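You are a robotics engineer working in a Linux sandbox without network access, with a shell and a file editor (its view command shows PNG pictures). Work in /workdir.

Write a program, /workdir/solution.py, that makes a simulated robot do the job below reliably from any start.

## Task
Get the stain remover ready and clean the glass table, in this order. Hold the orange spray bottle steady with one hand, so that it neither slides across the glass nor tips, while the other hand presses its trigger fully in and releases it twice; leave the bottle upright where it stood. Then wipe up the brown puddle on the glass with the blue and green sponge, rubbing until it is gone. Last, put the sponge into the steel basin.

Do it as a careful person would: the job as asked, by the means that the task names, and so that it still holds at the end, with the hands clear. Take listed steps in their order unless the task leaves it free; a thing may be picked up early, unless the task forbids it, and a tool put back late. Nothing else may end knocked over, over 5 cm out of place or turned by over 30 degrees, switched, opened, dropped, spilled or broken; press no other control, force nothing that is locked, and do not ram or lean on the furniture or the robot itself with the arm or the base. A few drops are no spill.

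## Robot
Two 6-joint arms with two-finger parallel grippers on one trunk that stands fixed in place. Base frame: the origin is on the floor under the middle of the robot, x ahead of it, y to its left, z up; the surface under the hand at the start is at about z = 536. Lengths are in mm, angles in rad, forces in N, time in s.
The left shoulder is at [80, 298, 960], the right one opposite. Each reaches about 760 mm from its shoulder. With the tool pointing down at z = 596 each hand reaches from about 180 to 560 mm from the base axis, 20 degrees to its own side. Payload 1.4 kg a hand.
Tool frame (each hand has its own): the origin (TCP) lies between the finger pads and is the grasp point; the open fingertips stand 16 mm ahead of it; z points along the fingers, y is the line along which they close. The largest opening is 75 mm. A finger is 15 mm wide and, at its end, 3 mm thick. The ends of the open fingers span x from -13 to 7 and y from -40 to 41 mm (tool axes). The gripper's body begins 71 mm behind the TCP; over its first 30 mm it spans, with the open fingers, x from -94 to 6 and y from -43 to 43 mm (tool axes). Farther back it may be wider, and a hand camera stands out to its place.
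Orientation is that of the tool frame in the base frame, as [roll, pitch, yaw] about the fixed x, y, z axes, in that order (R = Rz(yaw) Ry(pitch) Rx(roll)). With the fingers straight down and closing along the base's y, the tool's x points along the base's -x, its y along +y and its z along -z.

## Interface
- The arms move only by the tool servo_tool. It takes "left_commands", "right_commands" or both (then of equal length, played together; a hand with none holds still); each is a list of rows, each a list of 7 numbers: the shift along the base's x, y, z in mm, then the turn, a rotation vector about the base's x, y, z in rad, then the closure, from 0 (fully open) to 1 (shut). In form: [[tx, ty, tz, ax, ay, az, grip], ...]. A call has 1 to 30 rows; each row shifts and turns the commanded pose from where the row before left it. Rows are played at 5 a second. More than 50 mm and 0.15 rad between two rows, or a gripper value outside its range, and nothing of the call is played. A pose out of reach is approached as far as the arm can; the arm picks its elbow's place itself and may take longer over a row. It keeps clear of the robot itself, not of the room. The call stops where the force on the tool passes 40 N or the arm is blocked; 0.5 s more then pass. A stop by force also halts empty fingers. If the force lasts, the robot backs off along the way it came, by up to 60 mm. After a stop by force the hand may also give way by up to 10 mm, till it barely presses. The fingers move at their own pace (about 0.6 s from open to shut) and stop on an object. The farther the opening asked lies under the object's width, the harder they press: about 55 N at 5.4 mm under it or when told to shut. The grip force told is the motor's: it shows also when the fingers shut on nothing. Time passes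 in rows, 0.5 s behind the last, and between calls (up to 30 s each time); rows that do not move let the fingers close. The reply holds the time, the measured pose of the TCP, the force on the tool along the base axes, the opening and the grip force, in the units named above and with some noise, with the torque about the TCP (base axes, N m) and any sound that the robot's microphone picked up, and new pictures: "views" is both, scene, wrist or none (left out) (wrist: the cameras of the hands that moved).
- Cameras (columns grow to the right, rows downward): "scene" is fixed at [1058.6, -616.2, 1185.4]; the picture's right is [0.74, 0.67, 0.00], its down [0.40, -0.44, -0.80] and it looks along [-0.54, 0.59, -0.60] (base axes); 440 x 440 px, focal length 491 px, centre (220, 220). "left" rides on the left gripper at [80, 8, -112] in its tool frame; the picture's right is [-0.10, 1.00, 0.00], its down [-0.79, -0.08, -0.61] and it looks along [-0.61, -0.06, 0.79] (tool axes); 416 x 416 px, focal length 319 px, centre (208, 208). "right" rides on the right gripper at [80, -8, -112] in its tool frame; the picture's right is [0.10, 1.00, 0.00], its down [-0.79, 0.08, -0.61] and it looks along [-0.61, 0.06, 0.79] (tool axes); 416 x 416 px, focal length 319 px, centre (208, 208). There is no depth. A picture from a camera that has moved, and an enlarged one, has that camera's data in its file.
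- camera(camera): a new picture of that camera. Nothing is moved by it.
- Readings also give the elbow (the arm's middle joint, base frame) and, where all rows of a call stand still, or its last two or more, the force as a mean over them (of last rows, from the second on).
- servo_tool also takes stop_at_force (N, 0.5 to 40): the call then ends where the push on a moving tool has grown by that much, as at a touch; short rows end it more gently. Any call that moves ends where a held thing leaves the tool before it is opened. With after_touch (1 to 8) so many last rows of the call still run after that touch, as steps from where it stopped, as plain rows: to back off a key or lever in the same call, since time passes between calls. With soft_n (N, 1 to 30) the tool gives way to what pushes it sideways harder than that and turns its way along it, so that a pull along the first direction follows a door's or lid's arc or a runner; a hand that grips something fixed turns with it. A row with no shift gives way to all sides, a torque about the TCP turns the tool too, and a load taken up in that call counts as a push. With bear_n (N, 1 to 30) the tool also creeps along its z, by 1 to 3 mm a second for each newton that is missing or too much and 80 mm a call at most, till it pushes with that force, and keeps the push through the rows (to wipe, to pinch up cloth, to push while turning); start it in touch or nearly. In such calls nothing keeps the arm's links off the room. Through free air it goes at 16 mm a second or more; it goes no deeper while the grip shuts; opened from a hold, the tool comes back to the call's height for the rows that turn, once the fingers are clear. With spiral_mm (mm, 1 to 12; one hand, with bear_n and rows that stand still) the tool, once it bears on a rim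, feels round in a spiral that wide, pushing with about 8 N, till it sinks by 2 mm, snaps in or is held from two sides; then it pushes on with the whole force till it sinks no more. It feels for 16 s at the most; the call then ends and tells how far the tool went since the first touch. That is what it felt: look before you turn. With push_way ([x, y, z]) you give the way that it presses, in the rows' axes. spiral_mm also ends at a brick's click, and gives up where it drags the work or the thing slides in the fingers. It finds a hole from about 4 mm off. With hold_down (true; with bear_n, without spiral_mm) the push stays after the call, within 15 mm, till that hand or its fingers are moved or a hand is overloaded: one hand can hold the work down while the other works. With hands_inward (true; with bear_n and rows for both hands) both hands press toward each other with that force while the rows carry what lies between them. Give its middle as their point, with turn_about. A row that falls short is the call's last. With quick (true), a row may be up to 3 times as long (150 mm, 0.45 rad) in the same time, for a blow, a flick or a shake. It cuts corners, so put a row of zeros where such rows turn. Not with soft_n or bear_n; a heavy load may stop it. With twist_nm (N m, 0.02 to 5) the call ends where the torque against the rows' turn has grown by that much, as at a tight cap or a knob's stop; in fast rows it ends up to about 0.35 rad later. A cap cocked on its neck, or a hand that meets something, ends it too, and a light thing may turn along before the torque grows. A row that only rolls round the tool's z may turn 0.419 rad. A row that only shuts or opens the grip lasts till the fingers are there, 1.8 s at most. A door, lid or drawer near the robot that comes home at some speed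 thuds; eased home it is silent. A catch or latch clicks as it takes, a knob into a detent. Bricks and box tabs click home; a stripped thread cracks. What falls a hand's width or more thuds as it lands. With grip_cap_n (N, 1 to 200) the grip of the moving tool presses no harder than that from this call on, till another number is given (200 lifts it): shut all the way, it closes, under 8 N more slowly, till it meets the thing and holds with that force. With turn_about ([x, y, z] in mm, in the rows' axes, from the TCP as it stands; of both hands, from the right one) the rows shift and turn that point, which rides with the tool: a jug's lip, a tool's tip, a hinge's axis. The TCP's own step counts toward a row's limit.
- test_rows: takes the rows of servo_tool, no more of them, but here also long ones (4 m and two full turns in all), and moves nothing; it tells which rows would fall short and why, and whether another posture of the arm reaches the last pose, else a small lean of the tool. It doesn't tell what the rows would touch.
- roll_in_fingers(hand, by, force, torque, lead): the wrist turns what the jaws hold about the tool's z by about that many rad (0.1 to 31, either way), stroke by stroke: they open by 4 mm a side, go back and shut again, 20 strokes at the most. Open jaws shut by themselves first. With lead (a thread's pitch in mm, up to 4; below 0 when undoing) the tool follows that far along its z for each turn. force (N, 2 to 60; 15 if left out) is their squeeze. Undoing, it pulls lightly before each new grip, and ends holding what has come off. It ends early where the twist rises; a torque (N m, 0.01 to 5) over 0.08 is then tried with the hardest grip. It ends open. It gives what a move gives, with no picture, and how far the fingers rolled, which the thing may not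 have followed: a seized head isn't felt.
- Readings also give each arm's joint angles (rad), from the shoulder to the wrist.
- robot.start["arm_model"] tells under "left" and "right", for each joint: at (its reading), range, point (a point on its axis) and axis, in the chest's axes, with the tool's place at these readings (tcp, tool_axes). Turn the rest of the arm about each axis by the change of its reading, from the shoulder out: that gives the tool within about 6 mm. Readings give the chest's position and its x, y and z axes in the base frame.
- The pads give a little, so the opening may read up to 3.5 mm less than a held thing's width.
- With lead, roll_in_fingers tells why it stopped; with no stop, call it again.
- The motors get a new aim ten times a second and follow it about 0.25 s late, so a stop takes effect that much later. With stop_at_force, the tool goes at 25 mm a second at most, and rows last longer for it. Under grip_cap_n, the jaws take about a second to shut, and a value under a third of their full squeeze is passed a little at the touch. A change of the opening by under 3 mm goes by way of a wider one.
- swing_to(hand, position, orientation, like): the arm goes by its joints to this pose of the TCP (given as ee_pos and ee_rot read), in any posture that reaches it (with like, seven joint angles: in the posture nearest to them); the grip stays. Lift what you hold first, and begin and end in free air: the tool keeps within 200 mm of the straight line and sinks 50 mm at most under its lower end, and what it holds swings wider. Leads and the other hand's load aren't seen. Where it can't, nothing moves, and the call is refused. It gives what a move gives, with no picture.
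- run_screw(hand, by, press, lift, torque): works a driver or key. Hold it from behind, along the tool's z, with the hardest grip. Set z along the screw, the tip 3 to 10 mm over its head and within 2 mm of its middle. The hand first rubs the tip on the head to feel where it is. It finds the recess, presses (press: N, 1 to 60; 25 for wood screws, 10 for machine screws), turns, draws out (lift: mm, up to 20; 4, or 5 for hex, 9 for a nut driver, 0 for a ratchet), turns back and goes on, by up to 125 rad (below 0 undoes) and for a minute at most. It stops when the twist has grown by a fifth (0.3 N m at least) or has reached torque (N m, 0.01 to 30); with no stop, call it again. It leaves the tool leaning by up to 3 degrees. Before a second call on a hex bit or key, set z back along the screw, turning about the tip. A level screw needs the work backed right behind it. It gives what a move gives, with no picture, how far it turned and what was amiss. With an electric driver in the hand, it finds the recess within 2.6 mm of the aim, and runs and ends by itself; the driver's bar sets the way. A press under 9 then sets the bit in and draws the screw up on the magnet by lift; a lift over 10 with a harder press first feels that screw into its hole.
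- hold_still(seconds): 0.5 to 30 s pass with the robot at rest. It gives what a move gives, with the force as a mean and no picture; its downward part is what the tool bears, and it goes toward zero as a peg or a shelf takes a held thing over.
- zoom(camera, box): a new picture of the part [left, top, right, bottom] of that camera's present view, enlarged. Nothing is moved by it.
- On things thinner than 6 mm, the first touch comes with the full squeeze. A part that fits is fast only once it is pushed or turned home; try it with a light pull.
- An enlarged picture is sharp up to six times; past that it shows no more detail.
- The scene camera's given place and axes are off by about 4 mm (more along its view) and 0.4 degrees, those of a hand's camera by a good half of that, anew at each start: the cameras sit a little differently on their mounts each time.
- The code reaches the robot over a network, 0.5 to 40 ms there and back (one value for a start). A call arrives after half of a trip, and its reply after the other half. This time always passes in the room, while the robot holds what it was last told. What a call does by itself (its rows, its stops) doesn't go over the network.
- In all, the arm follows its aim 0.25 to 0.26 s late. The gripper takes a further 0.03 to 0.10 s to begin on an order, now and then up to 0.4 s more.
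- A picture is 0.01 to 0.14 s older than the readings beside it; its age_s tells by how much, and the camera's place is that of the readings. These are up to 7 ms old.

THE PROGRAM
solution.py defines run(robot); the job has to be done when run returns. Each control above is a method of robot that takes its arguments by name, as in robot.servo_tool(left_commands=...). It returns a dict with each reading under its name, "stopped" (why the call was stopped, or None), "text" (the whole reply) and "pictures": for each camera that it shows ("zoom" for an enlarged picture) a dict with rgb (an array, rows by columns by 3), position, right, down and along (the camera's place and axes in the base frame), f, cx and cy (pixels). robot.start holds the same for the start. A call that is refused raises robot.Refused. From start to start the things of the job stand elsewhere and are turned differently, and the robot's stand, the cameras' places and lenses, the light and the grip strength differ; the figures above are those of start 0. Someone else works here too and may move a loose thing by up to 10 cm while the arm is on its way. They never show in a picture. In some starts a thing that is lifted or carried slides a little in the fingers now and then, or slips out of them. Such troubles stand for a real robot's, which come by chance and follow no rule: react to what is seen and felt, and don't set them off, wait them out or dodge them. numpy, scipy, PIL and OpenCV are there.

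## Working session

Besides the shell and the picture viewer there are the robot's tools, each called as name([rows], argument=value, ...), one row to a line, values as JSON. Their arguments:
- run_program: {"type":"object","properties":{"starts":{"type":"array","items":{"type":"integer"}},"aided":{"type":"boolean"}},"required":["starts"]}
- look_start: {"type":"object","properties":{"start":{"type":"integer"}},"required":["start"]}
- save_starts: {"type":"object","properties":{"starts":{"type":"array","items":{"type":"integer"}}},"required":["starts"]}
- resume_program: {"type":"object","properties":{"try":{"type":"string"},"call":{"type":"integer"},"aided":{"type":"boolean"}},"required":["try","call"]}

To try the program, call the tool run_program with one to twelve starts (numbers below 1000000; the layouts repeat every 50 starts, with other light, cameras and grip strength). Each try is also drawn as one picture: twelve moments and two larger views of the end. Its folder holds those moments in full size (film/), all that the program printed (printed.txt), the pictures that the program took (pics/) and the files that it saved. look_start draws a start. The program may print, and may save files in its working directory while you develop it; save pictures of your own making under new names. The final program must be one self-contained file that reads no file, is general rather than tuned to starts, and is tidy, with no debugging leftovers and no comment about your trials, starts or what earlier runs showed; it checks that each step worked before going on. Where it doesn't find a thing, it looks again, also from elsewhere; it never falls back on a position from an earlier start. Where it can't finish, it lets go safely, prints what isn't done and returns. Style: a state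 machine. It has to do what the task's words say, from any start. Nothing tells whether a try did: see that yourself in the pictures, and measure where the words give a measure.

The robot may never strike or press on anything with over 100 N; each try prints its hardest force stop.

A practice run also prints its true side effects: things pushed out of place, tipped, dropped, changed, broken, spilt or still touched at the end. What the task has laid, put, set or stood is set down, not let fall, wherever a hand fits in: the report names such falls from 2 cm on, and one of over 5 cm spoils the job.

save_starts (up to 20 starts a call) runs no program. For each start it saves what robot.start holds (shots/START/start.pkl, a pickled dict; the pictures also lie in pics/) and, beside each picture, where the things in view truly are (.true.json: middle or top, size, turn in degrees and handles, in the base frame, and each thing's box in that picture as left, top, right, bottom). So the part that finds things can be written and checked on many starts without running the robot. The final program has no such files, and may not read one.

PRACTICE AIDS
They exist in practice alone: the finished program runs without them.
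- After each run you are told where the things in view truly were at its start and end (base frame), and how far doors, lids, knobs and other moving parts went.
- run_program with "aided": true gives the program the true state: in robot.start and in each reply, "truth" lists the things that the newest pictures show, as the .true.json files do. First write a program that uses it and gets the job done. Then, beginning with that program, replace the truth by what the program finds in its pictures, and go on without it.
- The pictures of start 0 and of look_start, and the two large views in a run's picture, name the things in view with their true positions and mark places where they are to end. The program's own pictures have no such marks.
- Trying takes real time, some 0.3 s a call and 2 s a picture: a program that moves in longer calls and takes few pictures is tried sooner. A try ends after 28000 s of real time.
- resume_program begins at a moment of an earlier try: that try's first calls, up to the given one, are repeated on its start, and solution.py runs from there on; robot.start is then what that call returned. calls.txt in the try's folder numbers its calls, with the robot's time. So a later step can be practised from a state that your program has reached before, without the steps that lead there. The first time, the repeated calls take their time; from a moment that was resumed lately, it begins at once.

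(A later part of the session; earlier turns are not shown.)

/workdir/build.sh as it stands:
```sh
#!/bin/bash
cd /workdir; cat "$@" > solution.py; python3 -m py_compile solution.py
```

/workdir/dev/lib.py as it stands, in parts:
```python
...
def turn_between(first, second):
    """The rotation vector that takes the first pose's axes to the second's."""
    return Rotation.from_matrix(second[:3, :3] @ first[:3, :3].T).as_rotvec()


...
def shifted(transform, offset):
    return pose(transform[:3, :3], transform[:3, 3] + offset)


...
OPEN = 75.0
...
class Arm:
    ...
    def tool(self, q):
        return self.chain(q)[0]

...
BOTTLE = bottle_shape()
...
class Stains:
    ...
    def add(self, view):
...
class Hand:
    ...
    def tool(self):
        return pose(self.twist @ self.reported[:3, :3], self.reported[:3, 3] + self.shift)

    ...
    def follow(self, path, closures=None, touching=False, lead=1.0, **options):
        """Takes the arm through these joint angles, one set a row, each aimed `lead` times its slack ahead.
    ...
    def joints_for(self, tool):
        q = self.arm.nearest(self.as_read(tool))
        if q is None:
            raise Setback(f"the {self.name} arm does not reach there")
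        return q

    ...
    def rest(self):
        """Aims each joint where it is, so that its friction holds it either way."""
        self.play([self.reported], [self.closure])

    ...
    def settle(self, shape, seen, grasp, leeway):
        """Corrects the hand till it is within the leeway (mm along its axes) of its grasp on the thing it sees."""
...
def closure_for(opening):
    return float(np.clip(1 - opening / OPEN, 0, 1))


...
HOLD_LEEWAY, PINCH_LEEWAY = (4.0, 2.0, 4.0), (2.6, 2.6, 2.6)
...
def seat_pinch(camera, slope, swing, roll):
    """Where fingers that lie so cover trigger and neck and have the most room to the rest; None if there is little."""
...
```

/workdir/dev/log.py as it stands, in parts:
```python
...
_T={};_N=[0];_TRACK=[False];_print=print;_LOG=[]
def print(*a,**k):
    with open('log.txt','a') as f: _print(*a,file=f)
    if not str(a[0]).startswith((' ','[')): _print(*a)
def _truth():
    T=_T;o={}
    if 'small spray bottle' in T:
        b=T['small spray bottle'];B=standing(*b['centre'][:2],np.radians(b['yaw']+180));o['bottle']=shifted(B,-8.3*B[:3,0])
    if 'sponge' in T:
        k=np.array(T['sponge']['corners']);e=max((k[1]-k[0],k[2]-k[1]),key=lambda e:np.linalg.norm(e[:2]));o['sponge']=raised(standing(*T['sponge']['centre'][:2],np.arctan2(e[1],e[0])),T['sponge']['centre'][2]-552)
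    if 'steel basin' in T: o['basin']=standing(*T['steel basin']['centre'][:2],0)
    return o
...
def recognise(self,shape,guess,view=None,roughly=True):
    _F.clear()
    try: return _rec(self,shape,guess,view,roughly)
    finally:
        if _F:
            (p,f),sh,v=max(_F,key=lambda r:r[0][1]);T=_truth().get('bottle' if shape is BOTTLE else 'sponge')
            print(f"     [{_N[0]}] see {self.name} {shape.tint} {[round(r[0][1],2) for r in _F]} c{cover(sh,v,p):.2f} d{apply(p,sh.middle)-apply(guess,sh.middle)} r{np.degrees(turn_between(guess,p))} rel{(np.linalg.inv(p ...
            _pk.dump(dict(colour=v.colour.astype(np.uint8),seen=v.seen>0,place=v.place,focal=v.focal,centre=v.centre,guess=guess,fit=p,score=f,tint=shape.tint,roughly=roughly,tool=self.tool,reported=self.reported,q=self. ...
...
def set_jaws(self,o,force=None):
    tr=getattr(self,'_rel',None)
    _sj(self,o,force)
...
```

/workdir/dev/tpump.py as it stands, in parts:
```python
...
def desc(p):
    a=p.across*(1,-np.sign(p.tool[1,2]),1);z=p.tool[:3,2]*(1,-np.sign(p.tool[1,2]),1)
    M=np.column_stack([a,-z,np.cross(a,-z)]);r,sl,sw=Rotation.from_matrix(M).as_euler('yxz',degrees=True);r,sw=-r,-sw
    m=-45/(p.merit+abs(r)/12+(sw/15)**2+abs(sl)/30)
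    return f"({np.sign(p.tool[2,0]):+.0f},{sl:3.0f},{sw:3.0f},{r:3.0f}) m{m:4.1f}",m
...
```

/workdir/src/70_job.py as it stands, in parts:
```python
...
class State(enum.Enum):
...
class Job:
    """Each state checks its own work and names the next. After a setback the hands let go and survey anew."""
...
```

```bash
cd /workdir; for s in 22 5 24 18 13 19; do echo == $s; grep -E "home|trigger |! |Setback|rows([4-9]|1[0-9]).*open[2-7]" runs/031_start$s/log.txt | cut -c1-170 | tail -14; done
```

```text
== 22
     home left [  8.2   0.  213.5] z [-0.64, -0.0, -0.77]  room0.05 gap60
       ~34 left rows7 B[563.0, 96.0, 648.0] 56.0 0 trig-0.0 open24.1 51.9 L[563.6, 93.3, 758.2] [4.2, -3.1, 0.8] R[444.1, 121.4, 657.1] [-1.6, -3.4, 2.0]
     home right [  9.8   1.4 139.6] z [-0.35, 0.92, -0.14] (-1,  8, 21,-10) m 7.4 room0.24 gap19
       ~53 right rows7 B[563.0, 97.0, 649.0] 56.0 0 trig20.0 open46.5 51.6 L[563.7, 93.8, 758.2] [4.0, -1.5, 1.0] R[548.8, 113.8, 693.0] [-5.9, -7.0, 4.4]
     trigger 46.5 51.6 60.5 48.6 20.0 [563.0, 97.0, 649.0]
       ~54 right rows5 B[566.0, 99.0, 648.0] 56.0 0 trig-0.0 open74.8 0.1 L[565.7, 95.6, 758.3] [2.4, -0.8, 0.7] R[547.9, 106.8, 691.2] [-0.2, 0.4, -0.6]
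     trigger 74.8 0.1 60.5 48.6 -0.0 [566.0, 99.0, 648.0]
       ~63 right rows7 B[566.0, 98.0, 648.0] 55.0 0 trig20.0 open45.2 51.5 L[565.4, 94.6, 758.1] [2.0, 0.2, -0.3] R[551.9, 114.9, 690.8] [-5.2, -6.6, 4.4]
     trigger 45.2 51.5 60.5 48.6 20.0 [566.0, 98.0, 648.0]
       ~64 right rows5 B[568.0, 100.0, 649.0] 56.0 0 trig-0.0 open74.9 0.0 L[567.0, 96.2, 758.2] [0.7, 0.7, 0.4] R[551.0, 108.9, 689.1] [2.7, 3.7, -3.7]
     trigger 74.9 0.0 60.5 48.6 -0.0 [568.0, 100.0, 649.0]
       ~67 right rows6 B[568.0, 100.0, 649.0] 56.0 0 trig-0.0 open74.9 0.0 L[566.9, 96.2, 758.2] [0.8, 0.5, 0.2] R[496.5, 118.0, 691.9] [2.4, 2.3, -3.0]
       ~70 left rows6 B[569.0, 100.0, 648.0] 56.0 0 trig-0.0 open74.6 0.1 L[548.0, 66.3, 805.0] [7.9, -6.2, -1.5] R[496.3, 118.2, 692.2] [3.2, 3.9, -3.5]
== 5
     home right [  7.5   0.  214. ] z [-0.5, -0.0, -0.87]  room0.26 gap60
       ~29 right rows7 B[509.0, -32.0, 649.0] -51.0 0 trig-0.0 open23.8 50.7 L[407.6, -64.4, 649.8] [-0.5, 1.7, 2.3] R[509.7, -22.9, 756.5] [-1.0, -0.4, 0.0]
     home left [  8.3  -5.2 139.2] z [-0.36, -0.93, -0.07] (-1,  4, 21,-10) m 7.5 room0.25 gap19
       ~46 left rows7 B[508.0, -33.0, 649.0] -50.0 1 trig20.0 open46.9 49.4 L[506.8, -43.7, 686.1] [-3.4, 6.3, 4.8] R[509.8, -23.0, 756.6] [-1.3, -0.4, 0.3]
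     trigger 46.9 49.4 60.4 48.6 20.0 [508.0, -33.0, 649.0]
       ~47 left rows4 B[512.0, -35.0, 648.0] -51.0 0 trig-0.0 open74.9 0.1 L[505.2, -37.3, 684.3] [0.6, -1.7, -3.4] R[511.6, -24.5, 756.4] [-0.6, -1.3, 0.1]
     trigger 74.9 0.1 60.4 48.6 -0.0 [512.0, -35.0, 648.0]
       ~62 left rows7 B[512.0, -35.0, 648.0] -50.0 0 trig20.0 open47.0 50.6 L[510.0, -44.8, 686.1] [-2.9, 4.7, 5.0] R[511.5, -24.0, 756.4] [0.4, -0.1, 0.2]
     trigger 47.0 50.6 60.4 48.6 20.0 [512.0, -35.0, 648.0]
       ~63 left rows4 B[514.0, -37.0, 648.0] -51.0 0 trig-0.0 open74.9 0.0 L[508.6, -38.8, 685.4] [0.5, -1.3, -2.7] R[513.2, -25.5, 756.2] [1.0, -1.2, -0.4]
     trigger 74.9 0.0 60.4 48.6 -0.0 [514.0, -37.0, 648.0]
       ~66 left rows6 B[514.0, -37.0, 648.0] -51.0 0 trig-0.0 open74.9 0.1 L[455.8, -54.8, 684.4] [3.5, -2.7, -7.1] R[513.1, -25.5, 756.2] [0.9, -0.5, -0.9]
       ~69 right rows6 B[515.0, -37.0, 648.0] -51.0 0 trig-0.0 open75.1 0.1 L[455.7, -54.9, 684.5] [2.4, -2.8, -3.9] R[495.5, -3.4, 801.4] [-0.1, -0.4, -4.0]
== 24
Setback while taking hold of the bottle: the right hand does not see the orange thing where it was
     home left [  7.5   0.  214. ] z [-0.5, -0.0, -0.87]  room0.37 gap42
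       ~58 left rows7 B[449.0, -118.0, 648.0] -81.0 0 trig-0.0 open23.7 47.2 L[449.4, -133.3, 759.8] [-0.4, -0.2, 0.3] R[343.1, -61.1, 649.1] [0.7, -2.6, 1.9]
     home right [ 10.2   0.3 140. ] z [-0.57, -0.82, -0.07] (-1,  4, 35,-10) m 7.4 room0.12 gap22
       ~75 right rows6 B[447.0, -119.0, 649.0] -80.0 0 trig20.0 open43.2 45.7 L[449.2, -133.6, 759.7] [-1.2, 0.6, 1.0] R[460.2, -127.4, 664.4] [2.7, 2.4, -1.6]
     trigger 43.2 45.7 56.2 45.6 20.0 [447.0, -119.0, 649.0]
       ~76 right rows4 B[448.0, -121.0, 648.0] -80.0 0 trig-0.0 open74.8 0.0 L[450.0, -134.6, 759.8] [-0.4, 0.4, -0.5] R[462.6, -121.1, 665.0] [-1.3, -0.2, 1.0]
     trigger 74.8 0.0 56.2 45.6 -0.0 [448.0, -121.0, 648.0]
       ~85 right rows6 B[448.0, -121.0, 648.0] -80.0 0 trig20.0 open42.8 46.2 L[449.9, -134.5, 759.8] [-1.4, 0.3, 0.1] R[460.2, -128.0, 664.1] [2.3, 1.9, 0.0]
     trigger 42.8 46.2 56.2 45.6 20.0 [448.0, -121.0, 648.0]
       ~86 right rows4 B[448.0, -123.0, 648.0] -80.0 0 trig-0.0 open74.8 0.1 L[450.1, -136.0, 760.0] [0.3, -0.4, -0.5] R[462.3, -121.1, 663.8] [-1.1, 0.0, 0.9]
     trigger 74.8 0.1 56.2 45.6 -0.0 [448.0, -123.0, 648.0]
       ~89 right rows6 B[448.0, -123.0, 648.0] -80.0 0 trig-0.0 open74.8 0.2 L[450.1, -136.0, 760.0] [-0.8, -0.4, 0.0] R[415.8, -95.0, 671.9] [2.0, -0.9, -4.0]
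       ~92 left rows6 B[448.0, -124.0, 648.0] -80.0 0 trig-0.0 open74.7 0.1 L[445.8, -108.9, 807.5] [6.5, -6.0, -1.3] R[415.7, -94.9, 672.0] [2.5, -0.6, -3.2]
== 18
     home left [-10.3   0.  210.8] z [0.87, 0.0, -0.5]  room0.48 gap31
       ~33 left rows7 B[444.0, -39.0, 648.0] 78.0 0 trig-0.0 open23.6 54.1 L[448.2, -27.5, 741.7] [2.2, -1.3, 0.9] R[380.3, 4.8, 723.3] [-1.3, -1.9, 1.8]
     home right [ 14.6   0.1 157.4] z [0.22, 0.89, -0.41] (+1, 24,-14, -0) m 4.9 room0.13 gap20
       ~49 right rows7 B[443.0, -39.0, 649.0] 77.0 0 trig20.0 open46.9 51.5 L[447.9, -27.6, 741.6] [2.2, -1.4, -0.5] R[436.5, -26.4, 700.6] [-2.1, -1.4, 3.2]
     trigger 46.9 51.5 61.1 49.8 20.0 [443.0, -39.0, 649.0]
       ~50 right rows5 B[443.0, -39.0, 649.0] 77.0 0 trig-0.0 open74.7 0.1 L[448.1, -27.4, 741.6] [2.4, -1.4, -0.2] R[433.6, -35.2, 699.2] [0.8, 2.0, -2.6]
     trigger 74.7 0.1 61.1 49.8 -0.0 [443.0, -39.0, 649.0]
       ~57 right rows7 B[442.0, -40.0, 649.0] 77.0 0 trig20.0 open46.6 45.4 L[447.8, -27.8, 741.6] [2.4, -1.6, 0.5] R[436.4, -26.7, 699.8] [-2.9, -2.4, 2.6]
     trigger 46.6 45.4 61.1 49.8 20.0 [442.0, -40.0, 649.0]
       ~58 right rows5 B[442.0, -40.0, 648.0] 77.0 0 trig-0.0 open74.9 0.1 L[447.0, -27.8, 741.9] [2.2, -1.1, -0.1] R[432.4, -35.2, 698.3] [0.6, 1.8, -3.4]
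     trigger 74.9 0.1 61.1 49.8 -0.0 [442.0, -40.0, 648.0]
       ~61 right rows6 B[442.0, -40.0, 648.0] 77.0 0 trig-0.0 open74.9 0.0 L[447.0, -27.8, 741.9] [2.1, -1.5, -0.2] R[386.2, -14.1, 716.2] [1.2, -0.8, -2.3]
       ~64 left rows6 B[442.0, -40.0, 648.0] 77.0 0 trig-0.0 open75.1 0.1 L[458.6, 18.7, 769.1] [0.5, -0.3, -2.3] R[386.4, -13.9, 716.5] [0.0, 0.3, -2.5]
== 13
     home right [  6.7   0.  214.3] z [-0.34, -0.0, -0.94]  room0.41 gap74
       ~30 right rows7 B[525.0, -83.0, 648.0] -34.0 0 trig-0.0 open23.9 50.8 L[534.2, 30.0, 650.2] [-0.9, 0.1, 1.0] R[527.8, -81.8, 751.7] [3.0, 1.2, -0.8]
     home left [  8.8   2.3 139.6] z [-0.47, 0.88, -0.07] (-1,  4, 28,-10) m 7.5 room0.23 gap21
       ~49 left rows7 B[524.0, -83.0, 649.0] -35.0 0 trig20.0 open44.5 46.7 L[529.0, -84.9, 678.7] [-6.8, 3.4, 4.5] R[527.6, -81.7, 751.8] [2.7, 1.5, 0.4]
     trigger 44.5 46.7 58.9 47.7 20.0 [524.0, -83.0, 649.0]
       ~50 left rows5 B[528.0, -86.0, 649.0] -35.0 0 trig-0.0 open75.0 0.0 L[521.2, -83.5, 674.8] [-1.7, 0.8, -1.4] R[529.7, -83.8, 751.8] [2.3, 1.3, 0.0]
     trigger 75.0 0.0 58.9 47.7 -0.0 [528.0, -86.0, 649.0]
       ~66 left rows7 B[525.0, -86.0, 648.0] -35.0 0 trig19.3 open37.2 48.5 L[529.3, -86.3, 671.9] [-3.5, 1.9, 3.0] R[528.2, -83.5, 751.6] [0.4, -0.3, 0.0]
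     trigger 37.2 48.5 58.9 47.7 19.3 [525.0, -86.0, 648.0]
       ~67 left rows6 B[527.0, -92.0, 649.0] -35.0 1 trig-0.0 open74.7 0.1 L[522.5, -83.7, 669.3] [3.2, -1.6, -3.9] R[529.4, -87.5, 751.8] [1.3, -0.6, -0.4]
     trigger 74.7 0.1 58.9 47.7 -0.0 [527.0, -92.0, 649.0]
       ~70 left rows6 B[527.0, -92.0, 649.0] -35.0 1 trig-0.0 open74.7 0.0 L[526.0, -26.0, 669.1] [2.5, -1.6, -2.3] R[529.4, -87.4, 751.8] [1.6, 0.3, -0.1]
       ~73 right rows6 B[527.0, -93.0, 648.0] -35.0 0 trig-0.0 open75.0 0.1 L[526.2, -25.8, 669.2] [3.2, -2.0, -3.3] R[512.3, -79.8, 801.7] [8.3, 4.8, -2.0]
== 19
     home right [  6.7   0.  214.3] z [-0.34, -0.0, -0.94]  room1.09 gap82
       ~34 right rows7 B[472.0, -128.0, 648.0] 38.0 0 trig-0.0 open24.0 49.6 L[378.9, -32.5, 668.5] [0.2, -0.1, 1.6] R[474.8, -127.9, 748.9] [1.8, 0.5, 0.4]
     home left [ 15.7  -8.1 150.4] z [-0.12, 0.98, -0.14] (-1,  8,  7, -0) m 5.1 room0.27 gap25
       ~54 left rows7 B[471.0, -128.0, 649.0] 37.0 0 trig20.0 open50.4 46.9 L[475.0, -124.1, 675.4] [-1.8, -0.6, 1.0] R[474.1, -128.1, 749.0] [0.8, -0.5, 1.4]
     trigger 50.4 46.9 61.9 51.5 20.0 [471.0, -128.0, 649.0]
       ~55 left rows4 B[472.0, -127.0, 648.0] 37.0 0 trig-0.0 open74.7 0.1 L[470.9, -127.8, 675.1] [-1.5, 2.4, 3.5] R[475.0, -128.1, 749.0] [-0.8, -0.2, -0.3]
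     trigger 74.7 0.1 61.9 51.5 -0.0 [472.0, -127.0, 648.0]
       ~62 left rows7 B[471.0, -128.0, 649.0] 37.0 0 trig20.0 open50.8 47.3 L[475.1, -124.4, 676.6] [-2.8, 1.9, 1.7] R[474.2, -128.3, 749.0] [-1.4, -0.3, 0.0]
     trigger 50.8 47.3 61.9 51.5 20.0 [471.0, -128.0, 649.0]
       ~63 left rows4 B[472.0, -128.0, 649.0] 37.0 0 trig-0.0 open74.7 0.0 L[470.6, -128.2, 676.0] [-0.2, 0.9, 1.8] R[474.6, -128.2, 749.0] [-0.3, -0.2, 1.2]
     trigger 74.7 0.0 61.9 51.5 -0.0 [472.0, -128.0, 649.0]
       ~66 left rows6 B[472.0, -128.0, 649.0] 37.0 0 trig-0.0 open74.7 0.1 L[430.8, -88.9, 679.6] [2.4, -1.0, -5.6] R[474.6, -128.2, 748.9] [-0.6, -0.4, 0.0]
       ~69 right rows6 B[471.0, -127.0, 648.0] 37.0 0 trig-0.0 open74.9 0.0 L[430.6, -88.9, 679.5] [1.9, -0.7, -3.9] R[461.6, -138.3, 800.8] [4.8, 2.1, -1.4]
```

```bash
cd /workdir; cat > dev/exp_var.py <<'E'

V=[dict(),dict(cap=25),dict(off=5.5),dict(pre=2),dict(rep=2),dict(lead=1.3),dict(cap=25,pre=2),dict(pre=2,off=4.5),dict(cap=18)]
def pump(self):
    hand, pinch = self.presser, self.pinch
    def bt():
        for t in self.rig.robot.camera(camera=hand.name)['truth']: _T[t['name']]=t
        return _truth()['bottle'],_T['small spray bottle trigger']['now'],hand.reported,self.holder.reported
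    def work(widths,off=1.5,pre=0,rep=1,lead=0.9,cap=50):
        across = self.bottle_seen[:3, :3] @ pinch.across
        now, *spans = np.clip([hand.opening, *np.add(widths, off)], pinch.pressed - 1, pinch.released)
        cl=[closure_for(w) for w in widths]
        if pre: spans=[now+2]*pre+spans;cl=[hand.closure]*pre+cl
        path=[hand.joints_for(shifted(hand.tool, (span - now) / 2 * across)) for span in spans]
        hand.follow([q for q in path for _ in range(rep)],[c for c in cl for _ in range(rep)], touching=True, lead=lead, grip_cap_n=cap)
    for v in V:
        hand.rest();hand.set_jaws(pinch.released + 6)
        s0=bt()
        work([*np.arange(pinch.released + 1, 34, -5), 30],cap=v.get('cap',50),rep=v.get('rep',1))
        s1=bt();o,f=hand.opening,hand.squeeze
        work([*np.arange(hand.opening + 3.5, pinch.released + 5, 5), OPEN],**v)
        s2=bt();R=s0[0][:3,:3].T
        def d(a,b): return f"B{R@(b[0]-a[0])[:3,3]} P{R@(b[2]-a[2])[:3,3]} r{np.degrees(R@turn_between(a[2],b[2]))} H{R@(b[3]-a[3])[:3,3]}"
        print(f"  V {str(v):28} trig{s1[1]} {o} {f} press {d(s0,s1)} | release {d(s1,s2)}")
        seen = hand.recognise(BOTTLE, self.bottle_seen, roughly=False)
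        self.bottle_seen = hand.settle(BOTTLE, seen, pinch.tool, PINCH_LEEWAY)
    self.presses=2
    return State.RELEASE
Job.pump=pump
def run(robot):
    j=Job(robot);j.find_puddle=lambda: State.DONE;j.MOST_VISITS=1;j.run()
E
./build.sh src/[0-9]* dev/log.py dev/exp_var.py; grep -A22 "trigger 75.0 0.0" runs/031_start13/log.txt | cut -c1-220
```

```text
     trigger 75.0 0.0 58.9 47.7 -0.0 [528.0, -86.0, 649.0]
     [51] see left orange [0.87] c0.94 d[ 3.3 -2.9  1.1] r[-0.3 -0.2 -0.5] rel[ 14.7  -0.3 135.7] sh[-7.9  7.2 -0.2] tw[ 2.4 -0.6  0.3]
       ~52 left rows1 B[528.0, -86.0, 649.0] -35.0 0 trig-0.0 open75.0 0.1 L[526.4, -90.1, 682.8] [-4.3, 3.5, 5.0] R[529.7, -83.8, 751.8] [2.2, 0.0, 0.0]
       ~53 left rows1 B[528.0, -86.0, 649.0] -35.0 0 trig-0.0 open75.0 0.1 L[524.3, -88.3, 676.2] [-6.0, 2.6, 5.3] R[529.7, -83.8, 751.8] [1.3, 0.4, -0.3]
       ~54 left rows1 B[528.0, -86.0, 649.0] -35.0 0 trig-0.0 open75.0 0.1 L[523.7, -87.4, 674.3] [-0.9, 1.2, 0.5] R[529.7, -83.7, 751.8] [1.2, 0.5, 0.0]
       ~55 left rows1 B[527.0, -86.0, 649.0] -35.0 0 trig-0.0 open75.0 0.1 L[523.8, -88.7, 677.2] [-3.7, 1.9, 1.2] R[529.7, -83.8, 751.8] [1.5, 0.4, -0.1]
     [56] see left orange [0.89] c0.94 d[-0.3 -0.3  0.6] r[ 0.1  0.  -0.5] rel[  9.6   2.1 137.6] sh[-7.9  7.2 -0.2] tw[ 2.4 -0.6  0.3]
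       ~57 left rows1 B[527.0, -86.0, 649.0] -35.0 0 trig-0.0 open75.0 0.0 L[525.2, -89.0, 679.6] [3.6, -1.8, -5.4] R[529.7, -83.7, 751.8] [1.2, 0.3, 0.2]
       ~58 left rows1 B[527.0, -86.0, 649.0] -35.0 0 trig-0.0 open75.0 0.0 L[526.4, -89.6, 682.4] [-9.0, 5.1, 7.0] R[529.7, -83.7, 751.8] [1.9, 0.4, -1.2]
       ~59 left rows1 B[527.0, -86.0, 649.0] -35.0 0 trig-0.0 open75.0 0.1 L[522.7, -89.1, 676.9] [4.9, -1.8, -3.5] R[529.7, -83.7, 751.8] [1.4, 0.5, 0.0]
       ~60 left rows1 B[527.0, -86.0, 649.0] -35.0 0 trig-0.0 open75.0 0.0 L[525.3, -89.8, 680.8] [-3.4, 2.5, 2.7] R[529.7, -83.7, 751.8] [1.0, 0.8, 0.3]
     [61] see left orange [0.93] c0.94 d[ 0.2  0.6 -0.7] r[ 0.2 -0.  -0.3] rel[  7.6   2.8 142. ] sh[-7.9  7.2 -0.2] tw[ 2.4 -0.6  0.3]
       ~62 left rows1 B[527.0, -86.0, 649.0] -35.0 0 trig-0.0 open75.0 0.1 L[524.5, -88.5, 678.0] [-2.2, 1.4, -0.1] R[529.7, -83.7, 751.8] [1.6, 1.0, 0.2]
     [63] see left orange [0.9] c0.94 d[ 0.1  0.6 -0.1] r[ 0.1 -0.  -0.2] rel[  8.7   2.8 139.3] sh[-7.9  7.2 -0.2] tw[ 2.4 -0.6  0.3]
    B[527.0, -86.0, 649.0] -35.0 0
[63] t=71 pump
       ~64 left rows1 B[527.0, -86.0, 649.0] -35.0 0 trig-0.0 open75.0 0.2 L[523.3, -88.0, 675.8] [-3.8, 1.7, 2.8] R[529.7, -83.7, 751.8] [1.9, 0.7, -0.6]
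       ~65 left rows3 B[527.0, -86.0, 649.0] -35.0 0 trig-0.0 open64.8 0.1 L[523.3, -88.1, 676.0] [1.3, -0.5, -1.5] R[529.7, -83.7, 751.8] [1.0, 0.3, -0.3]
       ~66 left rows7 B[525.0, -86.0, 648.0] -35.0 0 trig19.3 open37.2 48.5 L[529.3, -86.3, 671.9] [-3.5, 1.9, 3.0] R[528.2, -83.5, 751.6] [0.4, -0.3, 0.0]
     trigger 37.2 48.5 58.9 47.7 19.3 [525.0, -86.0, 648.0]
       ~67 left rows6 B[527.0, -92.0, 649.0] -35.0 1 trig-0.0 open74.7 0.1 L[522.5, -83.7, 669.3] [3.2, -1.6, -3.9] R[529.4, -87.5, 751.8] [1.3, -0.6, -0.4]
     trigger 74.7 0.1 58.9 47.7 -0.0 [527.0, -92.0, 649.0]
    B[527.0, -92.0, 649.0] -35.0 1
```

run_program(starts=[5,13,19,3], aided=true)

```text
start 5: the program ran to its end; ended at 158 s after 167 calls; force stops 0; side effects: sponge was laid on the spill, not wiped over it; picture: runs/032_start5/film.png
truly, at the start (base frame, mm): small spray bottle middle [508.0, -33.0, 648.0], turned -51.0 degrees; small spray bottle trigger middle [489.0, -9.0, 716.0], turned to -0.0 degrees (shut 0.0, open 20.0); sponge middle [537.0, 186.0, 552.0]; steel basin middle [678.0, -243.0, 575.0], turned 69.0 degrees
truly, at the end (base frame, mm): small spray bottle middle [519.0, -38.0, 648.0], turned -51.0 degrees; small spray bottle trigger middle [499.0, -14.0, 716.0], turned to -0.0 degrees (shut 0.0, open 20.0); sponge middle [537.0, 186.0, 552.0]; steel basin middle [678.0, -243.0, 575.0], turned 69.0 degrees
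truly, parts that move: small spray bottle trigger turns from 0 (shut) to 20 (open) degrees: -0 at the start, -0 to 20 on the way, -0 at the end
Not done: the puddle is not gone; the sponge is not in the basin.

start 13: the program ran to its end; ended at 162 s after 185 calls; force stops 0; side effects: sponge was laid on the spill, not wiped over it; picture: runs/032_start13/film.png
truly, at the start (base frame, mm): small spray bottle middle [525.0, -83.0, 648.0], turned -33.0 degrees; small spray bottle trigger middle [499.0, -66.0, 716.0], turned to -0.0 degrees (shut 0.0, open 20.0); sponge middle [530.0, 329.0, 552.0]; steel basin middle [675.0, -295.0, 575.0], turned 59.0 degrees
truly, at the end (base frame, mm): small spray bottle middle [534.0, -95.0, 648.0], turned -38.0 degrees; small spray bottle trigger middle [510.0, -76.0, 716.0], turned to -0.0 degrees (shut 0.0, open 20.0); sponge middle [530.0, 329.0, 552.0]; steel basin middle [675.0, -295.0, 575.0], turned 59.0 degrees
truly, parts that move: small spray bottle trigger turns from 0 (shut) to 20 (open) degrees: -0 at the start, -0 to 20 on the way, -0 at the end
Not done: the puddle is not gone; the sponge is not in the basin.

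start 19: the program ran to its end; ended at 144 s after 164 calls; force stops 0; side effects: sponge was laid on the spill, not wiped over it; picture: runs/032_start19/film.png
truly, at the start (base frame, mm): small spray bottle middle [472.0, -128.0, 648.0], turned 38.0 degrees; small spray bottle trigger middle [448.0, -146.0, 716.0], turned to -0.0 degrees (shut 0.0, open 20.0); sponge middle [423.0, 320.0, 552.0]; steel basin middle [713.0, -282.0, 575.0], turned 147.0 degrees
truly, at the end (base frame, mm): small spray bottle middle [472.0, -124.0, 648.0], turned 36.0 degrees; small spray bottle trigger middle [447.0, -142.0, 716.0], turned to -0.0 degrees (shut 0.0, open 20.0); sponge middle [423.0, 320.0, 552.0]; steel basin middle [713.0, -282.0, 575.0], turned 147.0 degrees
truly, parts that move: small spray bottle trigger turns from 0 (shut) to 20 (open) degrees: -0 at the start, -0 to 20 on the way, -0 at the end
Not done: the puddle is not gone; the sponge is not in the basin.

start 3: the program ran to its end; ended at 142 s after 160 calls; force stops 0; side effects: sponge was laid on the spill, not wiped over it; picture: runs/032_start3/film.png
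truly, at the start (base frame, mm): small spray bottle middle [479.0, -30.0, 648.0], turned 169.0 degrees; small spray bottle trigger middle [509.0, -36.0, 716.0], turned to -0.0 degrees (shut 0.0, open 20.0); sponge middle [553.0, 191.0, 552.0]; steel basin middle [530.0, -336.0, 575.0], turned -67.0 degrees
truly, at the end (base frame, mm): small spray bottle middle [479.0, -30.0, 648.0], turned 169.0 degrees; small spray bottle trigger middle [509.0, -36.0, 716.0], turned to -0.0 degrees (shut 0.0, open 20.0); sponge middle [553.0, 191.0, 552.0]; steel basin middle [530.0, -336.0, 575.0], turned -67.0 degrees
truly, parts that move: small spray bottle trigger turns from 0 (shut) to 20 (open) degrees: -0 at the start, -0 to 20 on the way, -0 at the end
Not done: the puddle is not gone; the sponge is not in the basin.
```

```bash
cd /workdir; for s in 5 13 19 3; do echo == $s; grep -E "home|  V |! |Setback" runs/032_start$s/log.txt | sed 's/  */ /g'| cut -c1-230 | tail -14; done
```

```text
== 5
 home right [ 7.5 0. 214. ] z [-0.5, -0.0, -0.87] room0.25 gap59
 home left [ 8.3 -5.2 139.2] z [-0.36, -0.93, -0.07] (-1, 4, 21,-10) m 7.5 room0.24 gap20
 V {} trig20.0 46.4 50.8 press B[ 0.8 -0.8 0. ] P[-5.7 2.8 0.2] r[0.1 0.8 0.2] H[ 0.4 -0.2 0.1] | release B[-4.8 -1.1 0. ] P[ 6.1 -2.8 -2. ] r[ 0. 0.1 -0.1] H[-2.4 -0.6 0.3]
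 V {'cap': 25} trig20.0 47.8 23.1 press B[0.6 0.8 0. ] P[-5.1 2.3 -0.4] r[0.1 0.6 0.2] H[ 0.2 -0.2 -0.1] | release B[-3.4 -1.1 0. ] P[ 5.4 -2.6 -1.6] r[0.1 0.4 0.1] H[-2.3 -0.2 0.2]
 V {'off': 5.5} trig20.0 46.2 51.1 press B[2.8 0.2 0. ] P[-5.1 2.3 0.2] r[0.1 1. 0. ] H[ 1.5 -0.5 -0.2] | release B[-2.7 -1.6 0. ] P[ 6.6 -3.3 -1.7] r[0.2 0.2 0.3] H[-1.3 -0.5 0.3]
 V {'pre': 2} trig20.0 44.8 50.7 press B[3.4 1.1 0. ] P[-6.3 3.8 0.6] r[ 0.5 0.9 -0.4] H[ 2. 0.2 -0.2] | release B[-4.1 -1.8 0. ] P[ 5.6 -2.8 -2.5] r[0.2 0.3 0. ] H[-2.7 -1. 0.1]
 V {'rep': 2} trig20.0 46.3 50.5 press B[2.8 0.3 0. ] P[-5.7 2.5 -0.2] r[0. 1.2 0.4] H[1.6 0.4 0. ] | release B[-2.8 -0.3 0. ] P[ 6.6 -2. -2.6] r[0.1 0.1 0.1] H[-1.8 -0.1 0. ]
 V {'lead': 1.3} trig20.0 45.2 50.1 press B[2.8 0.3 0. ] P[-5.7 2.5 -0.5] r[ 0.1 0.3 -0.3] H[ 1.5 0.2 -0.1] | release B[-4.2 -0.4 0. ] P[ 5.6 -3.9 -0.4] r[-0. -0.2 0.2] H[-2.5 -0. 0.2]
 V {'cap': 25, 'pre': 2} trig20.0 46.7 21.6 press B[2. 0.9 0. ] P[-5.4 2.2 -0.3] r[ 0.3 0.9 -0.1] H[ 0.9 0. -0.1] | release B[-2. -0.9 0. ] P[ 7.2 -3. -1.2] r[-0.1 0. 0.3] H[-1.5 -0.2 0.1]
 V {'pre': 2, 'off': 4.5} trig20.0 46.7 50.3 press B[2.8 0.3 0. ] P[-5.2 2.4 -0.2] r[0.2 1.1 0.1] H[ 1.9 0.1 -0.3] | release B[-2.2 0.5 0. ] P[ 6. -2.9 -1.7] r[-0.1 0.1 0. ] H[-2.1 -0. 0.2]
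 V {'cap': 18} trig20.0 46.1 15.4 press B[0. 0. 0.] P[-7.4 3.9 -0.6] r[ 0.3 0.9 -0.3] H[ 0.6 0.1 -0.1] | release B[-1.4 -0.1 0. ] P[ 6.2 -4.1 -0.8] r[-0.1 -0.2 0.1] H[-1.2 0.1 0.1]
== 13
 home right [ 6.7 0. 214.3] z [-0.34, -0.0, -0.94] room0.42 gap73
 home left [ 8.8 2.3 139.6] z [-0.47, 0.88, -0.07] (-1, 4, 28,-10) m 7.5 room0.23 gap20
 V {} trig20.0 46.0 48.2 press B[-0.3 -1.1 0. ] P[-5.6 -2.9 -0.8] r[-0.4 1. 0.3] H[-0.7 -0.9 0.2] | release B[-4.2 0.8 0. ] P[ 5.3 2.9 -2.8] r[-0.1 -0.3 0.1] H[-2.8 0.4 -0.2]
 V {'cap': 25} trig20.0 44.8 24.2 press B[0. 0.1 0. ] P[-5.1 -3.7 -0.6] r[-0.5 0.7 0.1] H[ 0. 0. -0.1] | release B[-3.4 1.3 0. ] P[ 5.9 2.5 -1.4] r[0. 0. 0.] H[-2.1 0.1 0.2]
 V {'off': 5.5} trig20.0 44.7 47.1 press B[ 1.4 -0.2 0. ] P[-4.8 -3.1 -0.4] r[-0.3 1. -0.2] H[ 1. 0.5 -0.3] | release B[0.2 1.3 0. ] P[5.3 3.4 1.4] r[ 0.2 0.3 -0.3] H[0.4 0.1 0.1]
 V {'pre': 2} trig20.0 36.6 45.4 press B[1.6 1.1 0. ] P[-4.5 -3.7 -2.5] r[-0.2 0.4 0.2] H[ 0.7 0.9 -0.1] | release B[-3.9 2.3 0. ] P[ 6. 2.5 -0.5] r[-0. -0. -0.5] H[-3. 2. 0.2]
 ! call 103 stopped in row 6 (left hand): the held thing left the tool; the commanded pose is now the measured one
 V {'rep': 2} trig20.0 44.8 48.9 press B[ 1.4 -0.1 0. ] P[-4.6 -3.6 -1.9] r[-0.4 0.7 0.3] H[-0.3 0.3 -0.1] | release B[-4.4 -0.7 0. ] P[ 5.4 2.2 -2.2] r[-0. -0.4 0.3] H[-2.8 -0.3 -0.1]
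 V {'lead': 1.3} trig20.0 44.6 47.3 press B[ 0.6 -0.7 0. ] P[-4.3 -2.5 -0.4] r[-0.2 0.9 -0.3] H[-0. -0.3 -0.1] | release B[-3.4 1.2 0. ] P[ 5.6 2.9 -0.3] r[-0. -0. -0.2] H[-2.5 0.2 0.5]
 V {'cap': 25, 'pre': 2} trig19.1 37.4 24.2 press B[ 1.4 -0.2 0. ] P[-3. -4.4 -4.9] r[-0.1 0.1 0.3] H[ 0.9 0.4 -0.4] | release B[-2.4 3.2 0. ] P[ 7. 2. -2.7] r[ 0.1 -0.3 -0.3] H[-1.6 2. 0. ]
 V {'pre': 2, 'off': 4.5} trig20.0 44.8 47.5 press B[ 2. -0.9 0. ] P[-5.2 -3.6 -0.7] r[-0.7 1.2 0.3] H[ 0.3 -0.3 -0.2] | release B[-0.8 -0.6 0. ] P[4.7 2.6 0.9] r[-0.1 0.2 -0.1] H[-0.4 -0.8 0.2]
 V {'cap': 18} trig20.0 44.7 14.5 press B[ 0.6 -0.7 0. ] P[-6. -2.9 -2.1] r[-0.3 0.7 0.7] H[ 0.3 -0.2 0. ] | release B[-1.4 0.1 0. ] P[ 6.9 3.6 -2.2] r[ 0.1 -0.1 -0.4] H[-0.7 -0. 0.1]
== 19
 home right [ 6.7 0. 214.3] z [-0.34, -0.0, -0.94] room1.05 gap84
 home left [ 15.7 -8.1 150.4] z [-0.12, 0.98, -0.14] (-1, 8, 7, -0) m 5.1 room0.27 gap25
 V {} trig20.0 50.8 47.2 press B[ 0.8 -0.5 0. ] P[-5.4 -0.6 -0.7] r[-0.2 0.9 0. ] H[ 0.7 -0.4 0.2] | release B[-2.2 0.4 0. ] P[ 4.8 0.3 -0.3] r[-0.1 0.3 -0.3] H[-1.4 0.3 -0.1]
 V {'cap': 25} trig20.0 50.6 22.7 press B[ 0.8 -0.6 0. ] P[-6.1 -0.8 -0.7] r[-0.3 0.9 0.2] H[ 0.2 -0.2 0. ] | release B[-1.4 -0.2 0. ] P[ 5.2 0.4 -0.4] r[-0.1 0.3 -0.4] H[-1. -0.2 -0.1]
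 V {'off': 5.5} trig20.0 50.8 46.7 press B[ 0.8 -0.6 0. ] P[-6. -0.3 -0.4] r[-0.1 0.8 0.6] H[ 0.8 -0.3 0.2] | release B[-2.2 0.4 0. ] P[5.4 1. 0.8] r[ 0.1 0. -0.3] H[-1.6 0.2 -0.1]
 V {'pre': 2} trig20.0 50.6 47.4 press B[1.4 0.2 0. ] P[-5.3 -0.7 -0.3] r[-0.2 0.6 0.2] H[ 0.9 -0.1 0.1] | release B[-0.6 -0.8 0. ] P[5.6 1. 0. ] r[ 0.1 0.2 -0.2] H[-0.4 0.2 -0.1]
 ! call 82 stopped in row 6 (left hand): the held thing left the tool; the commanded pose is now the measured one
 V {'rep': 2} trig20.0 50.8 47.6 press B[ 0.8 -0.6 0. ] P[-6. -1.1 -1.2] r[-0.5 1.5 0.5] H[ 0.3 -0.6 -0.2] | release B[-0.8 0.6 0. ] P[5.5 0.6 0.2] r[ 0. -0. 0.1] H[-0.4 0. 0. ]
 V {'lead': 1.3} trig20.0 51.0 47.0 press B[ 0.8 -0.5 0. ] P[-6.7 -1.2 -0.6] r[-0.3 0.8 0.5] H[ 0.8 -0.3 0.1] | release B[0. 0. 0.] P[ 5.9 0.5 -0.2] r[-0.1 0.2 -0.4] H[-0.5 0.1 -0.1]
 V {'cap': 25, 'pre': 2} trig20.0 51.0 23.2 press B[0. 0. 0.] P[-6.3 -1.1 -0.7] r[-0.3 0.8 0.3] H[0.6 0.1 0.1] | release B[0. 0. 0.] P[6.5 1. 0.1] r[ 0.1 0.2 -0.2] H[-0.5 0.2 -0.1]
 V {'pre': 2, 'off': 4.5} trig20.0 50.1 45.8 press B[ 0.8 -0.6 0. ] P[-6.4 -1.4 -0.9] r[-0.4 1. 0.6] H[ 0.6 -0.3 0.1] | release B[-0.8 0.6 0. ] P[ 6.1 0.8 -0.3] r[-0.2 0.1 -0.2] H[-0.4 0.2 0. ]
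 V {'cap': 18} trig17.7 52.3 12.1 press B[ 0.8 -0.6 0. ] P[-5.9 -0.9 -1. ] r[-0.3 0.9 0.1] H[ 0.1 -0.2 0. ] | release B[-1.4 -0.2 0. ] P[4.6 0.9 0.4] r[ 0.1 0. -0.3] H[-0.9 0.1 0.2]
== 3
 home right [ -7.7 0. 212.9] z [0.34, 0.0, -0.94] room0.85 gap50
 home left [ 15.7 0.7 166.3] z [0.0, -0.91, -0.41] (+1, 24, -0, 10) m 7.5 room0.31 gap21
 V {} trig20.0 54.0 49.5 press B[ 2.2 -0.7 0. ] P[-3.6 1.1 -1.1] r[0. 0.5 0.4] H[1.5 0.1 0.1] | release B[-2.2 0.7 0. ] P[ 6.9 -0.3 3. ] r[ 0. -0.5 0.1] H[-1.4 -0.2 0. ]
 V {'cap': 25} trig20.0 53.9 23.7 press B[ 3.1 -0.6 0. ] P[-5.4 0.8 -1.7] r[0.2 0.8 0.3] H[ 1.5 -0. 0.3] | release B[-1. -0. 0.] P[ 6. -0.2 1.3] r[ 0.2 -0.4 0.1] H[-0.4 -0.1 -0.1]
 V {'off': 5.5} trig20.0 53.7 50.8 press B[ 4.1 -0.2 0. ] P[-4.5 0.2 -1.2] r[-0.1 0.7 0.1] H[ 2.4 -0.2 0. ] | release B[-2. -0.4 0. ] P[ 4.7 -0.7 -0.4] r[-0. 0.5 -0.2] H[-1.1 -0.1 -0.3]
 V {'pre': 2} trig20.0 53.9 50.3 press B[ 2.2 -0.7 0. ] P[-5.8 0.7 -0.8] r[-0.2 0.9 0.3] H[1.5 0.1 0.5] | release B[-2. -0.2 0. ] P[ 5.2 -0.9 1.8] r[-0.2 -0.1 -0. ] H[-1. -0.7 -0.3]
 V {'rep': 2} trig20.0 54.1 49.3 press B[ 2.2 -0.6 0. ] P[-5.6 0.4 -1. ] r[-0. 0.8 0.2] H[0.9 0.1 0.1] | release B[-2.2 0.6 0. ] P[4.1 0.2 1.5] r[-0.2 0.1 -0.2] H[-1.2 0.4 -0.3]
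 V {'lead': 1.3} trig20.0 53.2 49.8 press B[ 2.2 -0.6 0. ] P[-4.5 0.7 -0.8] r[-0.1 0.3 0.3] H[ 1.3 -0.3 0.3] | release B[-3.1 0.4 0. ] P[ 4.8 0. -1.2] r[-0.4 0.4 0. ] H[-2. -0.2 -0.4]
 V {'cap': 25, 'pre': 2} trig20.0 53.7 25.5 press B[-1.2 0.6 0. ] P[-4.1 1.1 -1.1] r[0.4 0.5 0.4] H[-0.6 0.3 0. ] | release B[-2. -0.2 0. ] P[5.5 0. 1.8] r[ 0.1 -0.3 0.2] H[-1.3 0. -0.1]
 V {'pre': 2, 'off': 4.5} trig20.0 53.4 50.3 press B[2. 0.2 0. ] P[-4.1 1.5 -1.1] r[-0.2 0.7 0.5] H[1.1 0.1 0.2] | release B[-0. 0.1 0. ] P[ 6.4 -0.3 1.1] r[0.1 0.2 0.2] H[-0.1 0.1 -0.1]
 V {'cap': 18} trig20.0 54.1 15.2 press B[-1.2 0.6 0. ] P[-5. 0.8 -1. ] r[0.2 0.6 0.4] H[-0.7 0.4 0. ] | release B[-2.2 0.7 0. ] P[4.4 0.1 0.8] r[ 0.2 0.3 -0. ] H[-0.8 0. -0.2]
```

```bash
cd /workdir/dev; cat ../src/[0-9]* > lib.py; cat > t1.py <<'E'
from tpump import *
np.set_printoptions(precision=1)
for A in (7.5,9,11):
    lib.AMPLE_MARGIN=A;seat_pinch.cache_clear()
    for lie in [(-1,4,28,-10),(-1,4,21,-10),(-1,8,21,-10),(-1,0,14,-10),(-1,4,14,0),(-1,4,21,0),(1,24,0,10),(1,16,14,0),(1,32,14,0)]:
        p=seat_pinch(*lie);print(A,lie,p.tool[:3,3],desc(p)[0],round(p.released,1),round(p.pressed,1))
E
python3 t1.py
```

```text
7.5 (-1, 4, 28, -10) [  8.8  -2.3 139.6] (-1,  4, 28,-10) m 7.5 58.9 47.7
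7.5 (-1, 4, 21, -10) [  8.3  -5.2 139.2] (-1,  4, 21,-10) m 7.5 60.4 48.6
7.5 (-1, 8, 21, -10) [  9.8  -1.4 139.6] (-1,  8, 21,-10) m 7.4 60.5 48.6
7.5 (-1, 0, 14, -10) [ 11.6   1.2 147.1] (-1,  0, 14,-10) m 7.2 61.8 48.9
7.5 (-1, 4, 14, 0) [ 16.6   4.1 153.6] (-1,  4, 14, -0) m 7.0 63.1 52.9
7.5 (-1, 4, 21, 0) [ 16.5   2.2 151.6] (-1,  4, 21, -0) m 5.7 62.1 52.3
7.5 (1, 24, 0, 10) [ 15.7   0.7 166.3] (+1, 24, -0, 10) m 7.5 64.5 53.8
7.5 (1, 16, 14, 0) [ 14.7  -1.7 161.6] (+1, 16, 14, -0) m 7.5 62.1 52.9
7.5 (1, 32, 14, 0) [ 15.   -0.3 159.1] (+1, 32, 14,  0) m 7.5 62.1 51.4
9 (-1, 4, 28, -10) [  8.8  -2.3 139.6] (-1,  4, 28,-10) m 8.2 58.9 47.7
9 (-1, 4, 21, -10) [  9.3  -3.4 141.3] (-1,  4, 21,-10) m 8.2 60.4 48.6
9 (-1, 8, 21, -10) [  9.8  -1.4 139.6] (-1,  8, 21,-10) m 7.4 60.5 48.6
9 (-1, 0, 14, -10) [ 11.6   1.2 147.1] (-1,  0, 14,-10) m 7.2 61.8 48.9
9 (-1, 4, 14, 0) [ 16.6   4.1 153.6] (-1,  4, 14, -0) m 7.0 63.1 52.9
9 (-1, 4, 21, 0) [ 16.5   2.2 151.6] (-1,  4, 21, -0) m 5.7 62.1 52.3
9 (1, 24, 0, 10) [ 15.7   2.5 167.1] (+1, 24, -0, 10) m 7.8 64.5 53.8
9 (1, 16, 14, 0) [ 14.7  -3.7 165. ] (+1, 16, 14, -0) m 8.5 63.1 52.9
9 (1, 32, 14, 0) [ 15.1  -2.  162.1] (+1, 32, 14,  0) m 8.5 63.1 52.9
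11 (-1, 4, 28, -10) [  8.8  -2.3 139.6] (-1,  4, 28,-10) m 8.2 58.9 47.7
11 (-1, 4, 21, -10) [  9.3  -3.4 141.3] (-1,  4, 21,-10) m 8.2 60.4 48.6
11 (-1, 8, 21, -10) [  9.8  -1.4 139.6] (-1,  8, 21,-10) m 7.4 60.5 48.6
11 (-1, 0, 14, -10) [ 11.6   1.2 147.1] (-1,  0, 14,-10) m 7.2 61.8 48.9
11 (-1, 4, 14, 0) [ 16.6   4.1 153.6] (-1,  4, 14, -0) m 7.0 63.1 52.9
11 (-1, 4, 21, 0) [ 16.5   2.2 151.6] (-1,  4, 21, -0) m 5.7 62.1 52.3
11 (1, 24, 0, 10) [ 15.7   2.5 167.1] (+1, 24, -0, 10) m 7.8 64.5 53.8
11 (1, 16, 14, 0) [ 14.7  -3.7 165. ] (+1, 16, 14, -0) m 8.5 63.1 52.9
11 (1, 32, 14, 0) [ 15.1  -2.  162.1] (+1, 32, 14,  0) m 8.5 63.1 52.9
```

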